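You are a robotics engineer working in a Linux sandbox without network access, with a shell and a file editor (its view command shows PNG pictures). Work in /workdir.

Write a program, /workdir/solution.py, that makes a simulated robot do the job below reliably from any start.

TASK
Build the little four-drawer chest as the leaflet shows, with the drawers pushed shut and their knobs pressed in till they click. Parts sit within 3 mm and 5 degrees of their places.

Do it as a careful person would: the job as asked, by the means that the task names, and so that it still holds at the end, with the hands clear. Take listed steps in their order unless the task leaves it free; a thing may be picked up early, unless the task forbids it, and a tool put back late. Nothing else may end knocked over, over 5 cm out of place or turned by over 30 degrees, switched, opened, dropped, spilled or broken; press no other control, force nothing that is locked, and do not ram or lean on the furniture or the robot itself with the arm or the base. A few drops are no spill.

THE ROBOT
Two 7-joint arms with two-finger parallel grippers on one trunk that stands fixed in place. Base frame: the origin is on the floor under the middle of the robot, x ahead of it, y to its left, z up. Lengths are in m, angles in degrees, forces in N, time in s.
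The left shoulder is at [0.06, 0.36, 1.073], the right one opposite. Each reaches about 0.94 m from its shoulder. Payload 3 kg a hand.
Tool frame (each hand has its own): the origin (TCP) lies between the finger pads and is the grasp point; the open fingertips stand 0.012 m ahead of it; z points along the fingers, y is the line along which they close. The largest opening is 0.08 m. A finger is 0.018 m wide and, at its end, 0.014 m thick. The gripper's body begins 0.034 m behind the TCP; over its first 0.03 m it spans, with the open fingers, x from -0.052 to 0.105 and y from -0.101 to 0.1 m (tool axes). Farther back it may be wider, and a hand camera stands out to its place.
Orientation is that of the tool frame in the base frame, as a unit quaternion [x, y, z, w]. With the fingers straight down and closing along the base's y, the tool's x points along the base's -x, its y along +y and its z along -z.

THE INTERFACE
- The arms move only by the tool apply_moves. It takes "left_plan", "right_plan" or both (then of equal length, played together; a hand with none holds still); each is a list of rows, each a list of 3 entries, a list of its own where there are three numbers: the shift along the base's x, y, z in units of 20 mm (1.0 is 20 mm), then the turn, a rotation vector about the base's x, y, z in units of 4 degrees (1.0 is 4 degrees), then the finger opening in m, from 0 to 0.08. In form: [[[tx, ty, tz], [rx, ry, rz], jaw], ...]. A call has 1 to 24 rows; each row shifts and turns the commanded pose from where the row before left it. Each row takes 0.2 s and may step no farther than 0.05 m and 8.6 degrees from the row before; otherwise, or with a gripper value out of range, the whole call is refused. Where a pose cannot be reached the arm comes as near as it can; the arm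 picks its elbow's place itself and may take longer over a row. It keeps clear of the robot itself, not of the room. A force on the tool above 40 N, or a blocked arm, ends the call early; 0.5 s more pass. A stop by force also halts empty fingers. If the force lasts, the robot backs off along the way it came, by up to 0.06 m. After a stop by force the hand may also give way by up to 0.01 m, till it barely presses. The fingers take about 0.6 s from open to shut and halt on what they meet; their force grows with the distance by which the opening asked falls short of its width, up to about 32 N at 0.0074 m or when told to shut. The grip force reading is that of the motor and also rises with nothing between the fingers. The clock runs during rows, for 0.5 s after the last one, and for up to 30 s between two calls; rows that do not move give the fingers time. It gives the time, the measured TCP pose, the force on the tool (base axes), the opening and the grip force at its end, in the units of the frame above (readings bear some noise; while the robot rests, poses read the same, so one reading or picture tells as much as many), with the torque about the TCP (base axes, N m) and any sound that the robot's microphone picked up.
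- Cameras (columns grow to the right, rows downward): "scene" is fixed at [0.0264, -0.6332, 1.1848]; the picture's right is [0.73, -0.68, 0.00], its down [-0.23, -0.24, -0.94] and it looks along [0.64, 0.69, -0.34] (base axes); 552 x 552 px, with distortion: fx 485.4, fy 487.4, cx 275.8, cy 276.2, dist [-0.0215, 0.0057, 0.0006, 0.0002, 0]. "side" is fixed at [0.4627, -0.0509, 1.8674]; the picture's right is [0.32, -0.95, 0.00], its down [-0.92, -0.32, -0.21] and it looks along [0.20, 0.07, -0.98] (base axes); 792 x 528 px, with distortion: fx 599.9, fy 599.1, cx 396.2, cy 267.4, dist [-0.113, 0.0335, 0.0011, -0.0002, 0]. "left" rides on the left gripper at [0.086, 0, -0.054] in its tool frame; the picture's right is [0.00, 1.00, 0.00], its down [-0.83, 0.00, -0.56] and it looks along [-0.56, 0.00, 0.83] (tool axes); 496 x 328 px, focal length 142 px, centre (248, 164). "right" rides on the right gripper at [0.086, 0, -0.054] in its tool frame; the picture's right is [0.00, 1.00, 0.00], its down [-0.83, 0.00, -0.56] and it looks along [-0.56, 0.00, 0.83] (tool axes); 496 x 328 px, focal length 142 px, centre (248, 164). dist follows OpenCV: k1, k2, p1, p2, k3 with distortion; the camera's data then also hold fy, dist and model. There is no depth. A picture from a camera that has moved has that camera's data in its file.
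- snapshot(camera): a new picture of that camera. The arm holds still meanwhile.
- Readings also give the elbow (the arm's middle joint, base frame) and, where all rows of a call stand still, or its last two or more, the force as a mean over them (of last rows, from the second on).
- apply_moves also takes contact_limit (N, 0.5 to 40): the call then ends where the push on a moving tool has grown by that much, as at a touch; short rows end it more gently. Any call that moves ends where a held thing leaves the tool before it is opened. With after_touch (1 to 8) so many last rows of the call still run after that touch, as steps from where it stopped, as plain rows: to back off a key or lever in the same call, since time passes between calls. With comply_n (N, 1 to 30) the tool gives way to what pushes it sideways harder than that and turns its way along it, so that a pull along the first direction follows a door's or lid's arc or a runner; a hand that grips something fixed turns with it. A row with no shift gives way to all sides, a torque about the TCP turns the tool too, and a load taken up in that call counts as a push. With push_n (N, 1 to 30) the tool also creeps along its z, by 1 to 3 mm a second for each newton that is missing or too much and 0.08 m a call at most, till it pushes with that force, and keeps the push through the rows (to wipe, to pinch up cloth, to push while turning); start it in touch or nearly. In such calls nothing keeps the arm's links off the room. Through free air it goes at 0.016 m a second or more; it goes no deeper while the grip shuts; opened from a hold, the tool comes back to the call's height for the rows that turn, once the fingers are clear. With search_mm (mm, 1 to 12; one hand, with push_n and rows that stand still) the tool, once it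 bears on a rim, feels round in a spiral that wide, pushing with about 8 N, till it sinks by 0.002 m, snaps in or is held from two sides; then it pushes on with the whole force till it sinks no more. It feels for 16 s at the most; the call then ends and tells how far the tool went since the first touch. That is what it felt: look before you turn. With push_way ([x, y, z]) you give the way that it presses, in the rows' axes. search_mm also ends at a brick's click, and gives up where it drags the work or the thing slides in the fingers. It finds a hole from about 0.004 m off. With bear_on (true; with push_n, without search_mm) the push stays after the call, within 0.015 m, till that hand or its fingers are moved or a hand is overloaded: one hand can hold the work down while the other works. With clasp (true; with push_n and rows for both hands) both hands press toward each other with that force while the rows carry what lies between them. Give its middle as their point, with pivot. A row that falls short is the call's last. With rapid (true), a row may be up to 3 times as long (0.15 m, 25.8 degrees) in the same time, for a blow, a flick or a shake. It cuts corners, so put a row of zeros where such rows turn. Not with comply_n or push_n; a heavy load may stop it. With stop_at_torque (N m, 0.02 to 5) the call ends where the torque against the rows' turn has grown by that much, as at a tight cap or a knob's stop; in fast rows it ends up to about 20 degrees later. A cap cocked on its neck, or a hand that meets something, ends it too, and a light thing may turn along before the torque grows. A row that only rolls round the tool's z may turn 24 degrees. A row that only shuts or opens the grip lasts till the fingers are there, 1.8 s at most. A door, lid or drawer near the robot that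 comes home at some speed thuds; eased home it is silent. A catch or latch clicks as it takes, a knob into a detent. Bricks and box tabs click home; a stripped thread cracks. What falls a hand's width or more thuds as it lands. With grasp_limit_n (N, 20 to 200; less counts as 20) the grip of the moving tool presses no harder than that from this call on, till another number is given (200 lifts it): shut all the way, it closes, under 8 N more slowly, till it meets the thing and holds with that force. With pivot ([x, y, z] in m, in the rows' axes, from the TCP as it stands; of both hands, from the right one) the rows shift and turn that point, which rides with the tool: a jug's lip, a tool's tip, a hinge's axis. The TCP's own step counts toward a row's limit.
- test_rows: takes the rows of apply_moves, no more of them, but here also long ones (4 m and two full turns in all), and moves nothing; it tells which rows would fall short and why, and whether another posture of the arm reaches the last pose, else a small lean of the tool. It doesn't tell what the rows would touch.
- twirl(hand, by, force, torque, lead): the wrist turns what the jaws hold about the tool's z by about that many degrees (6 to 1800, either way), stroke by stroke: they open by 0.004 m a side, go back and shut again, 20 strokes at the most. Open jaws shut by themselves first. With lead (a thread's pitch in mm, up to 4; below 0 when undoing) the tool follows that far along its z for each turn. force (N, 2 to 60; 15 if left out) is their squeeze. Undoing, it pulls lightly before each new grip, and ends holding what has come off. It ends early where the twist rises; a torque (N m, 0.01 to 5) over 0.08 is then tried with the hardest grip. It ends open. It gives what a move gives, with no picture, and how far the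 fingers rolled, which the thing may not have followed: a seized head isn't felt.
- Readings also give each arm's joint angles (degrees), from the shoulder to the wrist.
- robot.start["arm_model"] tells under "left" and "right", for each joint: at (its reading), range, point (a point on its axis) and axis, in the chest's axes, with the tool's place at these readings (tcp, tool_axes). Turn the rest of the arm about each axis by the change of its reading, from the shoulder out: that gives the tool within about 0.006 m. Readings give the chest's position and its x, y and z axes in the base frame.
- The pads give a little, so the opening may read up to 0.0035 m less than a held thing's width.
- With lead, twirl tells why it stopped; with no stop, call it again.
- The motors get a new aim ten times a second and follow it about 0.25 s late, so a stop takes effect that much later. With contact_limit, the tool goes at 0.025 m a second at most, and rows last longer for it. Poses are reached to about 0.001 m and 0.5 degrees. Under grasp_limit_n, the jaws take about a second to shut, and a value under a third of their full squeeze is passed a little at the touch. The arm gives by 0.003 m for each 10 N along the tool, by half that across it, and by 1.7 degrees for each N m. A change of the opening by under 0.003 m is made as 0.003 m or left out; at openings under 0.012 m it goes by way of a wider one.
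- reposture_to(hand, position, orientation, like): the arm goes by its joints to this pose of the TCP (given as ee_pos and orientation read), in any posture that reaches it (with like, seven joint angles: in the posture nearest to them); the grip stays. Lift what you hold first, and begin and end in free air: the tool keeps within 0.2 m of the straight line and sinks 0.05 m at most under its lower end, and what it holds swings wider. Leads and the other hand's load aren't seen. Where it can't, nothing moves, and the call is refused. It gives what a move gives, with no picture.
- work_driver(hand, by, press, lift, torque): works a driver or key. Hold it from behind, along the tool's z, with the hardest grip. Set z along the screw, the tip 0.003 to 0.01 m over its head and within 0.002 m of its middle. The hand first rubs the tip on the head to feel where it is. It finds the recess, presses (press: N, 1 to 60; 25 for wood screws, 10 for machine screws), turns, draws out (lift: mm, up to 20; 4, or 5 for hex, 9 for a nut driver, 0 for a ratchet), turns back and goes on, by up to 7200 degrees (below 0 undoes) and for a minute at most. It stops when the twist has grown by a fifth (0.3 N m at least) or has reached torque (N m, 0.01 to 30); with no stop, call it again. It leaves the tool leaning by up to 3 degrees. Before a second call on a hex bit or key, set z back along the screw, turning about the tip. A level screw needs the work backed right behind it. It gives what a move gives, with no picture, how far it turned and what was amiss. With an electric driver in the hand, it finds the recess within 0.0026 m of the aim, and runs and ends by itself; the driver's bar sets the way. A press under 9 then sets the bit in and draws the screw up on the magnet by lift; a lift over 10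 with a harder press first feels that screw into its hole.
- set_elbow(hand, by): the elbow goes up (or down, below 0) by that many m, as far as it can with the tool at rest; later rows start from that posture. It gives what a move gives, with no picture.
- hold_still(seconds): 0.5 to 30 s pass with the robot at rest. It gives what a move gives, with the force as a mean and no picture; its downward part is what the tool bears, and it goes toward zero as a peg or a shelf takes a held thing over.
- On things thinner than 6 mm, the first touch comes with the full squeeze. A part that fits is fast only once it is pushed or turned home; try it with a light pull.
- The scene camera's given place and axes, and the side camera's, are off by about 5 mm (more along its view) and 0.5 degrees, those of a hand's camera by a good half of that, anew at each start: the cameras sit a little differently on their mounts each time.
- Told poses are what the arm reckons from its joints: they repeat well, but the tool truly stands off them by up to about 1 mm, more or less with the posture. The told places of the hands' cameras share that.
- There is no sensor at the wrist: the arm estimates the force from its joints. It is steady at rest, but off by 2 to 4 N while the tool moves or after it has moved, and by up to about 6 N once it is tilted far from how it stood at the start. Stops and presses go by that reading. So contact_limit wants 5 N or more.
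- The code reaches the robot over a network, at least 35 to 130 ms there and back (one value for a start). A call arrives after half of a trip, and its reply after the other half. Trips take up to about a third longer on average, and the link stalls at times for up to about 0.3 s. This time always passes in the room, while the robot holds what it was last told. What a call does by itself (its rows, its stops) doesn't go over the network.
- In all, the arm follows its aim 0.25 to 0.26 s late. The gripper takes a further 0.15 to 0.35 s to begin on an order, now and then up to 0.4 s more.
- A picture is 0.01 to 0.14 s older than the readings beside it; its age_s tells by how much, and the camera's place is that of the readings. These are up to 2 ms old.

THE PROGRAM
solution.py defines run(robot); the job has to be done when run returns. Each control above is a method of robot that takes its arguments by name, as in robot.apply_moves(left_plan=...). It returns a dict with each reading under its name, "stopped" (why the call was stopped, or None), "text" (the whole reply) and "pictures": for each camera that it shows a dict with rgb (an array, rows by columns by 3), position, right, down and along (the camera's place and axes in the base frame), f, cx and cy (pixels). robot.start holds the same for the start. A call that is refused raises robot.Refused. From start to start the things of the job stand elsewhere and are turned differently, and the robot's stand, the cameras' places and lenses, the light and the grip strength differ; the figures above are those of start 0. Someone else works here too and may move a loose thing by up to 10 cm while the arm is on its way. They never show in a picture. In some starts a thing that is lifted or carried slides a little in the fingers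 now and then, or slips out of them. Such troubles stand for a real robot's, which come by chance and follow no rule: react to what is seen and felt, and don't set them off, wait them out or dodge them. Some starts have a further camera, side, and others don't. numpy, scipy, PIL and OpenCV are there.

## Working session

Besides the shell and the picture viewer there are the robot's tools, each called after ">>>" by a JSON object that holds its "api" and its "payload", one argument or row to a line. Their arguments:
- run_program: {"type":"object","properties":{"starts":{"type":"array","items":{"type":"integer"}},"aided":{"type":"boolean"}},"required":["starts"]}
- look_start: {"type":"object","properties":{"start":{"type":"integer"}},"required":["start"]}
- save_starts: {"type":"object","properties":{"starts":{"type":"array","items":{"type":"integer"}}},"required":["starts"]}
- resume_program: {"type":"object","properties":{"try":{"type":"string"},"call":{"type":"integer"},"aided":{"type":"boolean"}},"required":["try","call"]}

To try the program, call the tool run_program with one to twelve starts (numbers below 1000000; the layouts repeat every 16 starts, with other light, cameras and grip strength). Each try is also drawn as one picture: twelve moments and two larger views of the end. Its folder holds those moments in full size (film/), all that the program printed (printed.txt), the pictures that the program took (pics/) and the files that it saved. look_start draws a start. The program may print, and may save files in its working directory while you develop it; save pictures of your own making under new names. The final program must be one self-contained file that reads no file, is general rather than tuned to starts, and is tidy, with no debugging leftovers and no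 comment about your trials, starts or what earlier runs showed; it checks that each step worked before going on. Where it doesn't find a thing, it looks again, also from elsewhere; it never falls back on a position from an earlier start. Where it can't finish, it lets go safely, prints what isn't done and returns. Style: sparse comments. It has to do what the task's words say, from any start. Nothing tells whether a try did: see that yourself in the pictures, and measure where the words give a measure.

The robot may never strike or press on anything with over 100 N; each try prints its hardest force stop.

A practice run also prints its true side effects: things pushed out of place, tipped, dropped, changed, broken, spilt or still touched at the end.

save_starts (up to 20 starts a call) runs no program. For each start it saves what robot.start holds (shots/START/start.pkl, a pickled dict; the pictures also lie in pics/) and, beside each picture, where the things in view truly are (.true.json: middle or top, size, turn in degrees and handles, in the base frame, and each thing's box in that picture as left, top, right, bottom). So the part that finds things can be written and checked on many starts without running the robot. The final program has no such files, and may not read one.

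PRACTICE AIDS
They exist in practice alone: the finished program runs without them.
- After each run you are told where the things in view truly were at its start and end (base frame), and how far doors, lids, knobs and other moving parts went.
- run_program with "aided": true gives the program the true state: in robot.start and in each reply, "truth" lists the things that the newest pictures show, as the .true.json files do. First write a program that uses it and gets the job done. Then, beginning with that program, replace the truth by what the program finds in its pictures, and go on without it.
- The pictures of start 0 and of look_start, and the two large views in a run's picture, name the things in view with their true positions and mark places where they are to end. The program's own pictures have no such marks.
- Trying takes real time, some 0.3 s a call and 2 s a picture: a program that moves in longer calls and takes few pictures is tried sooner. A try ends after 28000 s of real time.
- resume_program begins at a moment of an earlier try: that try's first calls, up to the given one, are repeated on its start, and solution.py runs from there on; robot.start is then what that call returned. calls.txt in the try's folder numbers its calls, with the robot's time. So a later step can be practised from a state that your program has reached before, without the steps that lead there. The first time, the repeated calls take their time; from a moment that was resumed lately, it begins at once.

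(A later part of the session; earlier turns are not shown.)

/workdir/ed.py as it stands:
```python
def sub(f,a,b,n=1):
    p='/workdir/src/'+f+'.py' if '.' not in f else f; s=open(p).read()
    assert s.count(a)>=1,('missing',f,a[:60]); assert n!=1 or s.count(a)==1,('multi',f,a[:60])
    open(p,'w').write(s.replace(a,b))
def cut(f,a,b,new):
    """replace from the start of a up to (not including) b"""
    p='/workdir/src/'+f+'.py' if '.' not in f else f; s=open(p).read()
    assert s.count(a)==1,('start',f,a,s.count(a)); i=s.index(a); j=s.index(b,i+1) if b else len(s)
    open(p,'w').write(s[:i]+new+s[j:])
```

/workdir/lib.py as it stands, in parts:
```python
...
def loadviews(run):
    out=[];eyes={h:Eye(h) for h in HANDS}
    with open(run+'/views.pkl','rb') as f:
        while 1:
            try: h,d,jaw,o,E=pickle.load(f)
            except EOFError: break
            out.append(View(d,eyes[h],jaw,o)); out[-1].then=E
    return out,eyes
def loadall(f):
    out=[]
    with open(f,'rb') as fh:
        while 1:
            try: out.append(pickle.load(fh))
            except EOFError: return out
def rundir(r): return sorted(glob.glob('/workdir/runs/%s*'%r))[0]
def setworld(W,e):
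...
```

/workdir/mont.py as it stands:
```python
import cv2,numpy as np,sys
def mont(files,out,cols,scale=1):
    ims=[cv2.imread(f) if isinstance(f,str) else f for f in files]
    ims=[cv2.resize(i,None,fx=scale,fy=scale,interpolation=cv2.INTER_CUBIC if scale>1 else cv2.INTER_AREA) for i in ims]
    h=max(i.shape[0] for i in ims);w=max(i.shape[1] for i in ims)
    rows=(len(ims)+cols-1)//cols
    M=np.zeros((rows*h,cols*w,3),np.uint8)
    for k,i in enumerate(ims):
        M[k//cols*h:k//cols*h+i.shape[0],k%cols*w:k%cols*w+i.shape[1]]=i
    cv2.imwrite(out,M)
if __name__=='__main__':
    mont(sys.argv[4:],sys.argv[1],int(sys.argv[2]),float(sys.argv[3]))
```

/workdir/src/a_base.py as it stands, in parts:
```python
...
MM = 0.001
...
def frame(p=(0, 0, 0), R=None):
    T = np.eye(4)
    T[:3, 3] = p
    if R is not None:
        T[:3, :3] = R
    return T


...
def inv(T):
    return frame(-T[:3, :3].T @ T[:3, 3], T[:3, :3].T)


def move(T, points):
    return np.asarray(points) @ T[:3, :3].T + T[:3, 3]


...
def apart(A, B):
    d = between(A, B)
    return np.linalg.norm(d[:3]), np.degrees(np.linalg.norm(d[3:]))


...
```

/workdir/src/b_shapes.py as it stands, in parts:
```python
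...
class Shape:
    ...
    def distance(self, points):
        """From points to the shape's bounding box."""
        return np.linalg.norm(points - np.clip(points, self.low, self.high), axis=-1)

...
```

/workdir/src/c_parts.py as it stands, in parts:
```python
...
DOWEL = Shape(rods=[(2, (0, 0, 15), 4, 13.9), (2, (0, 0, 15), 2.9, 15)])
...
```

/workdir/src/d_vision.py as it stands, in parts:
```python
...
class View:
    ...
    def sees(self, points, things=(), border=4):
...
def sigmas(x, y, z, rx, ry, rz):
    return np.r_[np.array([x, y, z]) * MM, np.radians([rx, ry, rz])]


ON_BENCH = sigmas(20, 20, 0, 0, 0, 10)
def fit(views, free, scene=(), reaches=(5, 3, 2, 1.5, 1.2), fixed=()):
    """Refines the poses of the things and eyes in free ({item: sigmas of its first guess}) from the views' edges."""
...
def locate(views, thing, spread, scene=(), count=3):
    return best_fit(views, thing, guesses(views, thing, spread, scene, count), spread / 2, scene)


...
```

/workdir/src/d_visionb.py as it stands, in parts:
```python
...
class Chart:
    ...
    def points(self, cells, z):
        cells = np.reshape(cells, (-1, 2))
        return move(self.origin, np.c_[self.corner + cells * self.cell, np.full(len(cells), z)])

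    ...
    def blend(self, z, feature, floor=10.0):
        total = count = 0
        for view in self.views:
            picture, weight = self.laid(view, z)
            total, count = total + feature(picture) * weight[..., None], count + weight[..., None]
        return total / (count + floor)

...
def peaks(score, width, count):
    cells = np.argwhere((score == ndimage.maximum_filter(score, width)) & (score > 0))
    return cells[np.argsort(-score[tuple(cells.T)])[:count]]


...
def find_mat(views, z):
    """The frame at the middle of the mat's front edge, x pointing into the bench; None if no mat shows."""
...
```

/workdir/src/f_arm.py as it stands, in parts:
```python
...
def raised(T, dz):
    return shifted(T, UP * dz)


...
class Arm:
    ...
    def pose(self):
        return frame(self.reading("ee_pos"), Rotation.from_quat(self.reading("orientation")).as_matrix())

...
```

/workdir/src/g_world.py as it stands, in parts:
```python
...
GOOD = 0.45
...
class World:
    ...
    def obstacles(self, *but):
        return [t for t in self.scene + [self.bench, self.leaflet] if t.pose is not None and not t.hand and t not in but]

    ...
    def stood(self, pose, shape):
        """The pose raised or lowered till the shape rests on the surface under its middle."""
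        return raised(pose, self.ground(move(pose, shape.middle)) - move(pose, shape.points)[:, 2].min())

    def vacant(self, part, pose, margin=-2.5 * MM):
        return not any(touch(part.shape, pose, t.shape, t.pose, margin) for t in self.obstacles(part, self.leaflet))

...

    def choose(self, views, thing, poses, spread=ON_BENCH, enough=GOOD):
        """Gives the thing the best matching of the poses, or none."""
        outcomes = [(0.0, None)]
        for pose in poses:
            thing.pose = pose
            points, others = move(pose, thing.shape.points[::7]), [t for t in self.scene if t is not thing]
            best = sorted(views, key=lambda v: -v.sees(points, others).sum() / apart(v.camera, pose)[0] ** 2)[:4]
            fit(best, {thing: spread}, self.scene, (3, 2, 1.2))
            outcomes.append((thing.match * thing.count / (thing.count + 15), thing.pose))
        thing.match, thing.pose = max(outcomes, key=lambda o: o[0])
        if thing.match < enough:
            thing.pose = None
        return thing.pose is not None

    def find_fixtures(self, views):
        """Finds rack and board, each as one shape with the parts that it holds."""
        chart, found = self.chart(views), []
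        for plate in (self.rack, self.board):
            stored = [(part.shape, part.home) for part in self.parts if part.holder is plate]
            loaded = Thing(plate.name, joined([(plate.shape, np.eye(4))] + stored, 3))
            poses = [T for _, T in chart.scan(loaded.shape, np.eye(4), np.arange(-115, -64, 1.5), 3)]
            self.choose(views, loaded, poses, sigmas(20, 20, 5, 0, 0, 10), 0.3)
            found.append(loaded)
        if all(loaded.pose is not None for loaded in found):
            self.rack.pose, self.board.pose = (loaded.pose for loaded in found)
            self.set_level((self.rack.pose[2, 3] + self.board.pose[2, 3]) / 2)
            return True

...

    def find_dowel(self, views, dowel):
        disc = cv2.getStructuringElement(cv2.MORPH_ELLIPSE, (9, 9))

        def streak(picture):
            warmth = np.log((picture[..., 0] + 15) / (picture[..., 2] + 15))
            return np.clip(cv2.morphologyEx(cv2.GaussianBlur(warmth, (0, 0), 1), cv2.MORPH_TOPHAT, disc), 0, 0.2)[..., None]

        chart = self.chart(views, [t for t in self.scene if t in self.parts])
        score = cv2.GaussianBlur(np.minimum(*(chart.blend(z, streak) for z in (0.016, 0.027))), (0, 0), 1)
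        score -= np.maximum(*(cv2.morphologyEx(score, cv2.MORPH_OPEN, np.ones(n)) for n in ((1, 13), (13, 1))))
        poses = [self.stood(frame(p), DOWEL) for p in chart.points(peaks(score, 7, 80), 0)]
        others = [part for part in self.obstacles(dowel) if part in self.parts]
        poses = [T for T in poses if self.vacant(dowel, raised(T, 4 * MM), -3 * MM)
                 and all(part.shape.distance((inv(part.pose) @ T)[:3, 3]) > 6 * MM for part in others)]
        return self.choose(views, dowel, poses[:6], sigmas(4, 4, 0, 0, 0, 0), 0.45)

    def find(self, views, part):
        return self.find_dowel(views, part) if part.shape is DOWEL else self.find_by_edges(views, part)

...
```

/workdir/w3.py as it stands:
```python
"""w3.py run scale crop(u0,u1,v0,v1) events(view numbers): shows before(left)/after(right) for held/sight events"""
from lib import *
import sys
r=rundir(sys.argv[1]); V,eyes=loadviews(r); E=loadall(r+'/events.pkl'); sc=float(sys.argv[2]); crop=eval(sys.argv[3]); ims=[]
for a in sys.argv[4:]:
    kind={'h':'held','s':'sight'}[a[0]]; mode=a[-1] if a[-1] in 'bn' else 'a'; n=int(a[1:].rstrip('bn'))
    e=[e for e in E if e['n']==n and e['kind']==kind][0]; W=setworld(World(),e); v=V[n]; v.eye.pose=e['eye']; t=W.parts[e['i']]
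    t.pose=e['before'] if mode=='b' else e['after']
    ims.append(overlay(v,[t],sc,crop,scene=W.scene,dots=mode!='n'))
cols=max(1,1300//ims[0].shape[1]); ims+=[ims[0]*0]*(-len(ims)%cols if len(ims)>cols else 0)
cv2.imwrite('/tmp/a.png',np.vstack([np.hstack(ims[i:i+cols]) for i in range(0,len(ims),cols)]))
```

```bash
cd /workdir && python3 tv.py 026_start12 830 905 | grep -v "n[12] {cl: 6" | cut -c1-125 | head -50; echo; python3 tv.py 026_start0 655 730 | cut -c1-125 | head -40
```

```text
831.4 r n3 {cl: 6} [616.2 -70.5 851.7] r[179.7 -46.7 -0.7] F[-1.5 -1.1 -1.3] w165 TOUCH3
832.5 r n3 {p: 9} [616.5 -70.1 851.4] r[179.7 -46.7 -0.7] F[-8.2 -2.4 1.1] w165 
833.3 r n1 [616 -70.5 851.2] r[179.7 -46.7 -0.7] F[-0.1 -1 -0.4] w165 
835.1 r n3 {cl: 6} [616.3 -68.2 850.7] r[179.7 -46.7 -0.7] F[0.1 -0.3 -0.8] w165 TOUCH3
836.2 r n3 {p: 9} [617.3 -67.4 851.2] r[179.6 -46.4 -0.6] F[-9.8 -1.9 0.1] w165 
837.0 r n1 [617 -67.8 850.8] r[-179.8 -46.8 -0.9] F[0.2 -1.9 -0.9] w165 
838.8 r n3 {cl: 6} [616.8 -69.1 854.9] r[-179.8 -46.8 -0.9] F[-1.3 -0.4 -1.4] w165 TOUCH2
839.9 r n3 {p: 9} [617 -68.7 854.5] r[-179.8 -46.5 -0.9] F[-7.4 -1.2 -1.5] w165 
840.6 r n1 [616.7 -68.7 854.9] r[-179.8 -46.7 -0.9] F[-0.1 -0.2 -1.3] w165 
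842.7 r n3 {cl: 6} [616.7 -69 847.1] r[-179.8 -46.4 -0.9] F[1.1 -1.2 -1.9] w165 TOUCH3
843.8 r n3 {p: 9} [617.4 -68.7 847] r[-179.7 -46.2 -0.8] F[-10.7 -2.7 0.8] w165 
844.6 r n1 [617.3 -68.7 846.8] r[179.9 -46.5 -0.6] F[-0.6 -1.5 -1.7] w165 
862.6 r n2 {p: 9, S: 3} [618.8 -70.6 851.1] r[179.3 -46.2 -0.3] F[-7.6 2.6 -0.6] w165 went[0.0013, -0.0014, 0.0017]
#H v125 knob m0.66 off [0 -1 -5.4] r[0.4 0 -0] T[-0.1 0.1 6]
#S v125 plinth m0.64 [691.5 -36.5 739.3] r[-90.8] T[-1.5 0.5 0.7]
#H v126 knob m0.65 off [-0 -1.1 -5.6] r[0.4 0 0] T[-0.5 0.6 5.8]
#S v126 plinth m0.63 [691.6 -36.4 739.5] r[-90.7] T[-1.6 0.4 0.5]
868.0 r n6 {cl: 6} [616.2 -68.9 851.2] r[179.6 -46.7 -0.6] F[-0.6 -0.9 -1.1] w165 
869.1 r n3 {cl: 6} [618.4 -68.5 850.1] r[179.9 -46.4 -0.6] F[-1.5 0.6 -0.9] w165 TOUCH3
870.2 r n3 {p: 9} [618.7 -68.8 850.5] r[179.9 -46.1 -0.6] F[-8.4 0.1 -0.5] w165 
871.0 r n1 [617.8 -69 850.4] r[179.9 -46.8 -0.6] F[-0.9 0 -0.3] w165 
872.8 r n3 {cl: 6} [618.2 -68.9 852.5] r[179.9 -46.7 -0.6] F[-0.6 -0.4 -1.8] w165 TOUCH3
874.0 r n3 {p: 9} [618.5 -68.8 852.8] r[179.8 -46.4 -0.4] F[-8.1 -1.5 -1] w165 
874.7 r n1 [618.4 -68.8 853] r[180 -46.5 -0.5] F[-0.1 0 -2] w165 
876.6 r n3 {cl: 6} [618.3 -69.4 849.4] r[180 -46.4 -0.5] F[1.5 0.2 -1.2] w165 TOUCH3
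877.8 r n3 {p: 9} [618.8 -69.2 849.8] r[179.8 -46.1 -0.4] F[-9.7 -1.4 -0.4] w165 
878.5 r n1 [618.8 -69.7 849.9] r[180 -46.4 -0.5] F[-1.2 0.4 -0.6] w165 
880.3 r n3 {cl: 6} [618.5 -70.1 850.9] r[179.8 -46.4 -0.4] F[0.4 -0.1 -2.2] w165 TOUCH2
881.6 r n3 {p: 9} [618.9 -69.6 851.1] r[180 -46.2 -0.5] F[-10.1 -3 1.4] w165 
882.3 r n1 [618.8 -70.5 851] r[179.8 -46.4 -0.4] F[-1 -0.3 -0.3] w165 
884.1 r n3 {cl: 6} [618.5 -67.2 850.5] r[179.8 -46.4 -0.4] F[0.6 0.7 -3.2] w165 TOUCH3
885.3 r n3 {p: 9} [618.9 -67.1 850.8] r[179.8 -46.2 -0.4] F[-10 -1 -2] w165 
886.0 r n1 [618.7 -68 850.6] r[-179.9 -46.9 -0.8] F[-2.3 0.4 -1.6] w165 
888.0 r n3 {cl: 6} [618.5 -68.7 855] r[-180 -46.9 -0.6] F[-1.6 1.3 -0.6] w165 TOUCH2
889.1 r n3 {p: 9} [618.9 -68.3 855.1] r[180 -46.8 -0.5] F[-8.8 0.5 1.5] w165 
889.9 r n1 [618.3 -68.6 854.7] r[-180 -46.9 -0.6] F[-1.7 -0.2 -1.2] w165 
891.9 r n3 {cl: 6} [619 -69.4 847.5] r[-180 -46.7 -0.6] F[-1.4 -1 -2.5] w165 TOUCH3
893.1 r n3 {p: 9} [619.3 -69.4 847.8] r[-180 -46.4 -0.6] F[-8.6 -1.7 -2] w165 
893.8 r n1 [618.8 -69.4 848] r[-179.9 -46.7 -0.8] F[-1.7 -0.7 -2.2] w165 

# # fit_knob
656.4 r set_e n0 {hand: right, by: 0.25} [577.1 31 846.1] r[179.8 -45 -1.3] F[0 -0.8 1.2] w304 right hand out of reach, appro
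#S v88 knob m0.78 [654.7 -121.7 757.1] r[-81.7] T[1.3 1.7 0.9]
#S v89 knob m0.71 [649.5 -121.9 757.1] r[-88.6] T[6.5 1.9 0.9]
#S v90 knob m0.80 [655.1 -120.2 757.1] r[-88.2] T[0.9 0.2 0.9]
#S v91 knob m0.68 [655.3 -120.1 757.1] r[-88.6] T[0.7 0.1 0.9]
664.7 r n6 {cl: 6} [643.3 -120.6 767.3] r[-179.6 -47.2 1.3] F[-0.5 0.3 0.6] w304 
#H v92 knob m0.52 off [0.1 0.5 -0.3] r[-0] T[0.6 1.1 1.7]
#S v92 plinth m0.61 [689.3 61.7 738.9] r[-91.7] T[-0.3 0.3 1.1]
#H v93 knob m0.60 off [0 1.6 3.6] r[-0.8 -0 -0] T[-0.7 0.9 -2.3]
#S v93 plinth m0.62 [689.6 61.3 738.8] r[-92.1] T[-0.6 0.7 1.2]
#H v94 knob m0.52 off [0 1.5 3.6] r[-0.7 -0 -0] T[-0.6 0.1 -2.9]
#S v94 plinth m0.57 [690 61.4 738.8] r[-92.1] T[-1 0.6 1.2]
678.1 r n6 {cl: 6} [612.9 97.5 789.4] r[-179.8 -48.1 -2.3] F[-0.5 1 -0.7] w163 
679.3 r n3 {cl: 6} [617.3 97.6 790.2] r[-179.8 -48.1 -2.3] F[-2.6 -0.2 0] w163 TOUCH3
680.5 r n3 {p: 9} [617.5 97.8 790] r[-179.8 -47.7 -2.1] F[-8.8 -0.5 -0.1] w163 
681.2 r n1 [617.3 97.6 790.3] r[-179.8 -47.8 -2.1] F[-0.7 0.2 -0.5] w163 
682.0 r n1 {cl: 6} [614.3 96.9 792] r[-179.8 -47.8 -2.1] F[-0.2 -0.2 -1.3] w163 
683.0 r n3 {cl: 6} [617.2 96.4 791] r[-179.8 -47.8 -2.1] F[-0.1 1.1 -1.5] w163 TOUCH3
684.2 r n3 {p: 9} [617.6 97.4 791.2] r[-179.8 -47.4 -2.1] F[-9.7 -2.1 -0.3] w163 
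684.9 r n1 [617.4 96.9 791.6] r[-179.8 -47.4 -2.1] F[-1.3 1.4 -0.9] w163 
685.7 r n1 {cl: 6} [615.3 97 788.5] r[-179.8 -47.5 -2.1] F[-0.3 1.5 -1.6] w163 
686.7 r n3 {cl: 6} [617.3 97.2 789] r[-180 -47.5 -2] F[-0.6 0.8 -1.5] w163 TOUCH2
687.8 r n3 {p: 9} [617.7 98.1 788.2] r[-179.8 -47.5 -2.5] F[-10.4 -2.2 -0.1] w163 
688.6 r n1 [617.5 97.4 788.6] r[-179.9 -47.5 -2.3] F[-2.6 0.6 -0.1] w163 
689.3 r n1 {cl: 6} [615.8 95.8 789.6] r[-179.8 -47.5 -2.5] F[0.2 0.5 -1.2] w163 
690.4 r n3 {cl: 6} [617.5 96.3 790.5] r[-179.9 -47.5 -2.3] F[-1.5 0.9 -1] w163 TOUCH3
691.5 r n3 {p: 9} [617.7 96.4 790.5] r[-179.9 -47.4 -2.3] F[-8.1 0.1 0.8] w163 
692.3 r n1 [617.4 95.8 789.9] r[-179.9 -47.5 -2.3] F[-0.3 0.2 -1.1] w163 
693.0 r n1 {cl: 6} [615.4 98.5 789.8] r[-179.9 -47.5 -2.3] F[-0.6 0.3 -0.8] w163 
694.1 r n3 {cl: 6} [617.6 98.7 790.2] r[-179.9 -47.5 -2.3] F[-0.9 0.6 -1.1] w163 TOUCH2
695.2 r n3 {p: 9} [617.8 99.2 789.6] r[-179.9 -47.5 -2.2] F[-10.3 -2.2 0.1] w163 
695.9 r n1 [617.6 98.8 790.1] r[-180 -47.5 -2] F[-2.6 0.6 -0.8] w163 
696.7 r n1 {cl: 6} [614.8 96.9 793.4] r[-179.9 -47.5 -2.2] F[-0.1 0.1 -0.7] w163 
698.0 r n3 {cl: 6} [623.7 97.1 793.8] r[-179.8 -47.5 -2.1] F[-2.1 0.3 1] w163 heard: snap | TOUCH3
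# # fit_knob
#S v95 knob m0.71 [655.5 -265.4 757.1] r[-89.9] T[0.5 -0.6 0.9]
#S v96 knob m0.74 [655.2 -266 757.2] r[-90] T[0.8 -0 0.8]
708.4 r n6 {cl: 6} [645.2 -265.9 767.7] r[-179.8 -47.2 -0.2] F[-0.4 -0.2 -1.1] w304 
#H v97 knob m0.56 off [-0 0.1 -0.6] r[-0] T[0.9 1.2 1.7]
```

```bash
cd /workdir && python3 w3.py 026_start12 6 "(215,280,160,230)" h121n h122b h122 h123n h124n h125n && cp /tmp/a.png /tmp/b.png && python3 w3.py 026_start0 6 "(215,280,160,230)" h92n h93b h93 && python3 -c "
import cv2,numpy as np
cv2.imwrite('/tmp/a.png',np.vstack([cv2.imread('/tmp/b.png'),cv2.imread('/tmp/a.png')]))"
```

```text
(no output)
```

View /tmp/a.png

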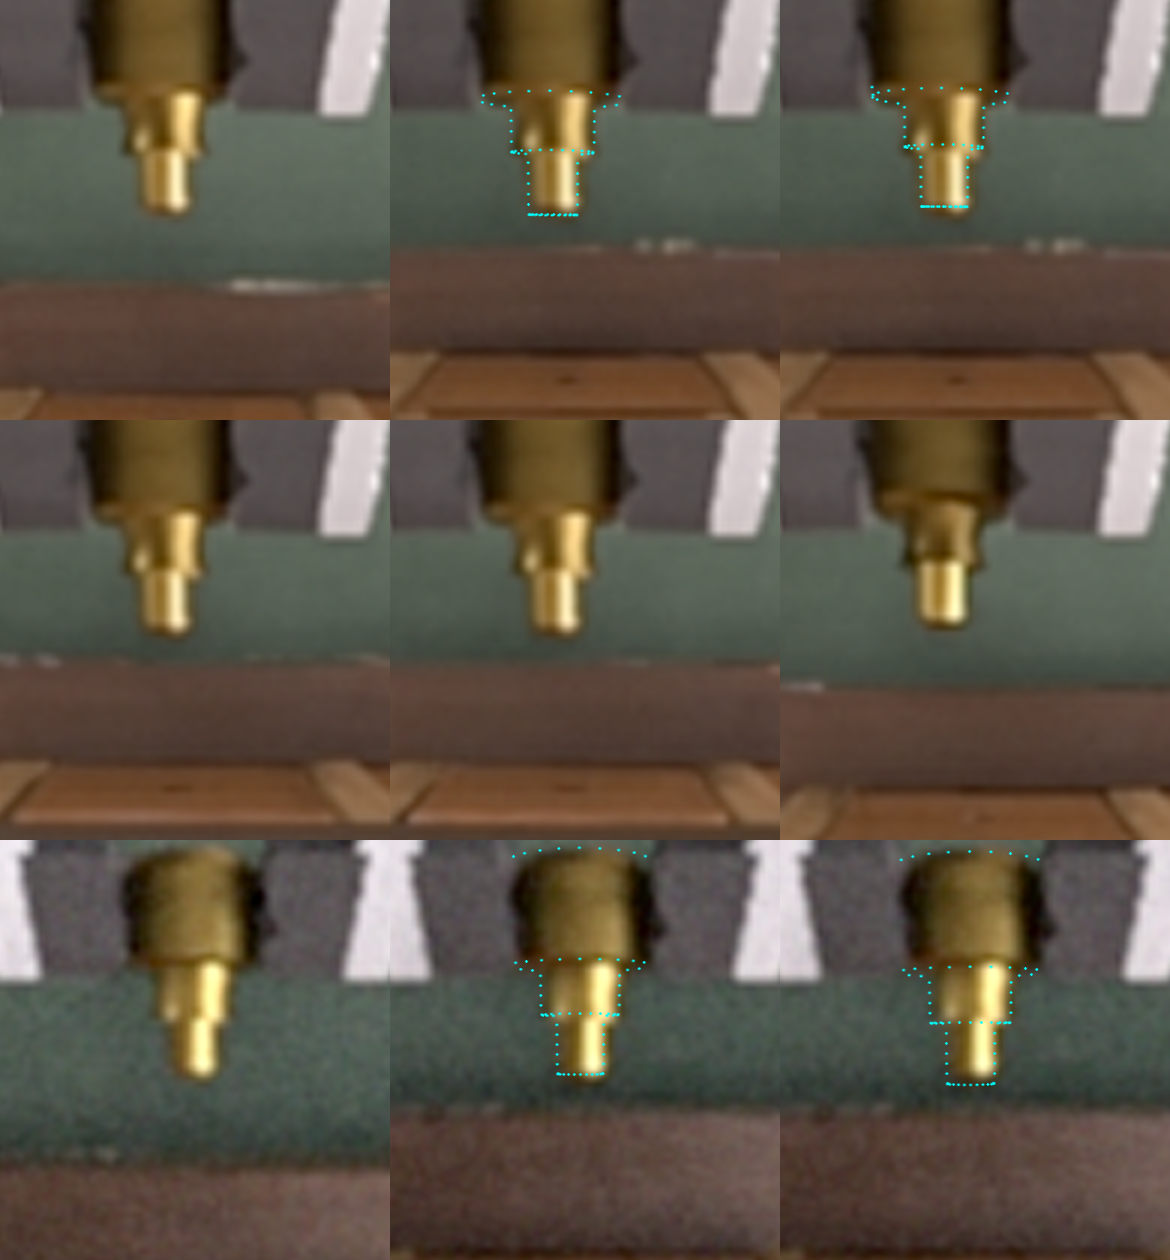

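```bash
cd /workdir
cat > w2.py <<'E'
"""dowel detection on recorded surveys"""
from lib import *
import sys,time
def load(r):
    r=rundir(r); V,eyes=loadviews(r); EE=loadall(r+'/events.pkl'); E=EE[0]
    for h in eyes: eyes[h].pose=[v for v in V if v.eye.hand==h][-1].then
    W=setworld(World(),E); W.bench.pose=find_mat(V[:4],W.rack.pose[2,3])
    ds=[]
    for e in EE:
        if any(p[2] for p in e['parts'][5:7]) and len(ds)>=2: break
        for t in e['truth'] or []:
            if t['name']=='dowel' and t['centre'][2]<0.77 and t['centre'][2]>0.75 and all(np.linalg.norm(np.array(t['centre'])-d)>0.01 for d in ds) and len(ds)<2: ds.append(np.array(t['centre']))
    for d in W.dowels: d.pose=None
    return W,V[4:min(15,E['n'])],ds
if __name__=='__main__':
  for r in sys.argv[1:]:
    W,V,ds=load(r); t=time.time(); out=[]
    for T,s in W.dowel_spots(V,W.dowels[0])[:14]:
        d=W.dowels[0]; W.choose(V,d,[T],sigmas(4,4,0,0,0,0),0); e=min(np.linalg.norm(d.pose[:2,3]-x[:2]) for x in ds)
        out.append('%s%.0f/%.0f'%('*' if e<0.004 else '',s*1000,d.match*100)); d.pose=None
    print(r,len(ds),' '.join(out),'%.1fs'%(time.time()-t))
E
python3 - <<'E'
from ed import *
cut('g_world','    def find_dowel(self','    def find(self','''    def dowel_spots(self, views, dowel):
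        disc = cv2.getStructuringElement(cv2.MORPH_ELLIPSE, (9, 9))

        def streak(picture):
            r, _, b = np.log(cv2.GaussianBlur(picture, (0, 0), 1) + 15).transpose(2, 0, 1)
            warmer, lighter = (cv2.morphologyEx(x, cv2.MORPH_TOPHAT, disc) for x in (r - b, r))
            return (np.clip(warmer + 0.25 * lighter, 0, 0.25) * np.clip((0.75 - r + b) / 0.2, 0, 1))[..., None]

        chart = self.chart(views, [t for t in self.scene if t in self.parts])
        score = cv2.GaussianBlur(np.minimum(*(chart.blend(z, streak) for z in (0.016, 0.027))), (0, 0), 1)
        score -= np.maximum(*(cv2.morphologyEx(score, cv2.MORPH_OPEN, np.ones(n)) for n in ((1, 13), (13, 1))))
        score -= 2 * ndimage.median_filter(score, 15)
        cells = peaks(score, 7, 80)
        poses = [(self.stood(frame(p), DOWEL), score[tuple(c)]) for c, p in zip(cells, chart.points(cells, 0))]
        others = [part for part in self.obstacles(dowel) if part in self.parts]
        return [(T, s) for T, s in poses if self.vacant(dowel, raised(T, 4 * MM), -3 * MM)
                and all(part.shape.distance((inv(part.pose) @ T)[:3, 3]) > 6 * MM for part in others)]

    def find_dowel(self, views, dowel):
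        return self.choose(views, dowel, [T for T, _ in self.dowel_spots(views, dowel)[:6]], sigmas(4, 4, 0, 0, 0, 0), 0.45)

''')
E
python3 w2.py 023 025 026_start0 026_start2 026_start7 026_start12
```

```text
023 2 *167/45 *141/64 75/14 41/22 40/20 38/15 37/42 33/33 32/31 31/38 29/45 27/42 26/23 26/40 0.9s
025 2 *142/63 110/46 58/22 46/26 43/40 37/32 36/43 35/17 29/20 29/42 28/27 28/19 28/43 26/26 0.9s
026_start0 2 159/39 122/41 57/26 46/25 45/28 43/25 40/15 38/27 38/9 36/35 36/6 32/10 32/38 28/27 0.9sTraceback (most recent call last):
  File "/workdir/w2.py", line 19, in <module>
    d=W.dowels[0]; W.choose(V,d,[T],sigmas(4,4,0,0,0,0),0); e=min(np.linalg.norm(d.pose[:2,3]-x[:2]) for x in ds)
                                                              ~~~^^^^^^^^^^^^^^^^^^^^^^^^^^^^^^^^^^^^^^^^^^^^^^^^
  File "/workdir/w2.py", line 19, in <genexpr>
    d=W.dowels[0]; W.choose(V,d,[T],sigmas(4,4,0,0,0,0),0); e=min(np.linalg.norm(d.pose[:2,3]-x[:2]) for x in ds)
                                                                                 ~~~~~~^^^^^^
TypeError: 'NoneType' object is not subscriptable
```

```bash
cd /workdir && python3 - <<'E'
from w2 import *
for r in '023 025 026_start0 026_start2 026_start7 026_start12'.split():
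    W,V,ds=load(r); out=[]
    for T,s in W.dowel_spots(V,W.dowels[0])[:4]:
        d=W.dowels[0]; W.choose(V,d,[T],sigmas(4,4,0,0,0,0),-1); P=T if d.pose is None else d.pose
        x=min(ds,key=lambda x:np.linalg.norm(T[:2,3]-x[:2]))
        out.append('%.0f/%.0f %s>%s'%(s*1000,d.match*100,np.round((T[:2,3]-x[:2])*1e3).astype(int),np.round((P[:2,3]-x[:2])*1e3).astype(int))); d.pose=None
    print(r,len(V),len(ds),' | '.join(out))
E
```

```text
023 11 2 167/45 [ 3 -2]>[ 2 -1] | 141/64 [2 3]>[0 0] | 75/14 [ 199 -431]>[ 198 -434] | 41/22 [ 176 -377]>[ 177 -377]
025 11 2 142/63 [2 3]>[0 2] | 110/46 [ 103 -277]>[ 104 -276] | 58/22 [ 199 -431]>[ 199 -432] | 46/26 [ 176 -379]>[ 175 -378]
026_start0 11 2 159/39 [ 3 -2]>[ 3 -3] | 122/41 [4 5]>[5 6] | 57/26 [ 199 -431]>[ 197 -434] | 46/25 [ 112 -334]>[ 112 -335]
026_start2 11 2 162/77 [-1  1]>[0 0] | 148/74 [1 0]>[ 0 -1] | 69/33 [ 166 -376]>[ 164 -378] | 60/29 [ 164 -456]>[ 161 -458]
026_start7 11 2 146/33 [3 7]>[2 4] | 101/44 [-1 -2]>[-1 -2] | 44/30 [-115 -322]>[-117 -322] | 43/23 [ 199 -274]>[ 200 -274]
026_start12 11 2 135/64 [0 3]>[1 0] | 116/56 [-195   80]>[-193   82] | 44/21 [ 20 -52]>[ 21 -53] | 39/35 [  13 -253]>[  12 -253]
```

```bash
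cd /workdir && python3 - <<'E'
from ed import *
cut('g_world','    def choose(self, views, thing','    def find_fixtures','''    def best_views(self, views, thing):
        points, others = move(thing.pose, thing.shape.points[::7]), [t for t in self.scene if t is not thing]
        return sorted(views, key=lambda v: -v.sees(points, others).sum() / apart(v.camera, thing.pose)[0] ** 2)[:4]

    def choose(self, views, thing, poses, spread=ON_BENCH, enough=GOOD):
        """Gives the thing the best matching of the poses, or none."""
        outcomes = [(0.0, None)]
        for thing.pose in poses:
            fit(self.best_views(views, thing), {thing: spread}, self.scene, (3, 2, 1.2))
            outcomes.append((thing.match * thing.count / (thing.count + 15), thing.pose))
        thing.match, thing.pose = max(outcomes, key=lambda o: o[0])
        if thing.match < enough:
            thing.pose = None
        return thing.pose is not None

''')
E
python3 - <<'E'
from w2 import *
for r in '023 025 026_start0 026_start2 026_start7 026_start12'.split():
    W,V,ds=load(r); out=[]; t=time.time()
    W.vacant=lambda *a:True
    for T,s in W.dowel_spots(V,W.dowels[0])[:5]:
        d=W.dowels[0]; d.pose=T; locate(W.best_views(V,d),d,sigmas(8,8,0,0,0,0),W.scene); P=d.pose
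        x=min(ds,key=lambda x:np.linalg.norm(T[:2,3]-x[:2]))
        out.append('%.0f/%.0f/%d %s>%s%s'%(s*1000,d.match*100,d.count,np.round((T[:2,3]-x[:2])*1e3).astype(int),np.round((P[:2,3]-x[:2])*1e3).astype(int),'' if World.vacant(W,d,raised(P,0.004),-0.001) else 'X')); d.pose=None
    print(r,'%.1f'%(time.time()-t),' | '.join(out))
E
```

```text
023 1.6 167/87/50 [ 3 -2]>[1 0] | 141/94/39 [2 3]>[0 0] | 118/68/18 [ 105 -277]>[  97 -280]X | 75/100/11 [ 199 -431]>[ 190 -433] | 41/51/107 [ 176 -377]>[ 184 -377]
025 1.5 159/92/50 [ 3 -4]>[ 1 -1] | 142/96/39 [2 3]>[0 1] | 110/66/30 [ 103 -277]>[  99 -282]X | 58/37/55 [ 199 -431]>[ 194 -425] | 46/44/106 [ 176 -379]>[ 184 -385]
026_start0 1.4 159/85/50 [ 3 -2]>[1 0] | 129/100/24 [ 105 -277]>[  98 -282]X | 122/100/40 [4 5]>[0 1] | 57/62/62 [ 199 -431]>[ 193 -426] | 46/57/33 [ 112 -334]>[ 107 -334]
026_start2 1.4 162/93/71 [-1  1]>[0 0] | 148/88/66 [1 0]>[ 0 -1] | 69/100/5 [ 166 -376]>[ 160 -379] | 60/86/12 [ 164 -456]>[ 155 -453] | 43/78/20 [-75 219]>[-71 214]
026_start7 1.5 146/73/45 [3 7]>[1 2] | 123/100/10 [  23 -252]>[  15 -255]X | 101/64/49 [-1 -2]>[0 0] | 44/47/90 [-115 -322]>[-121 -322] | 43/35/114 [ 199 -274]>[ 205 -275]
026_start12 1.5 135/89/107 [0 3]>[1 0] | 116/100/24 [-195   80]>[-193   82] | 44/44/92 [ 20 -52]>[ 17 -52] | 39/67/31 [  13 -253]>[   5 -259] | 39/32/91 [-334   75]>[-335   73]
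```

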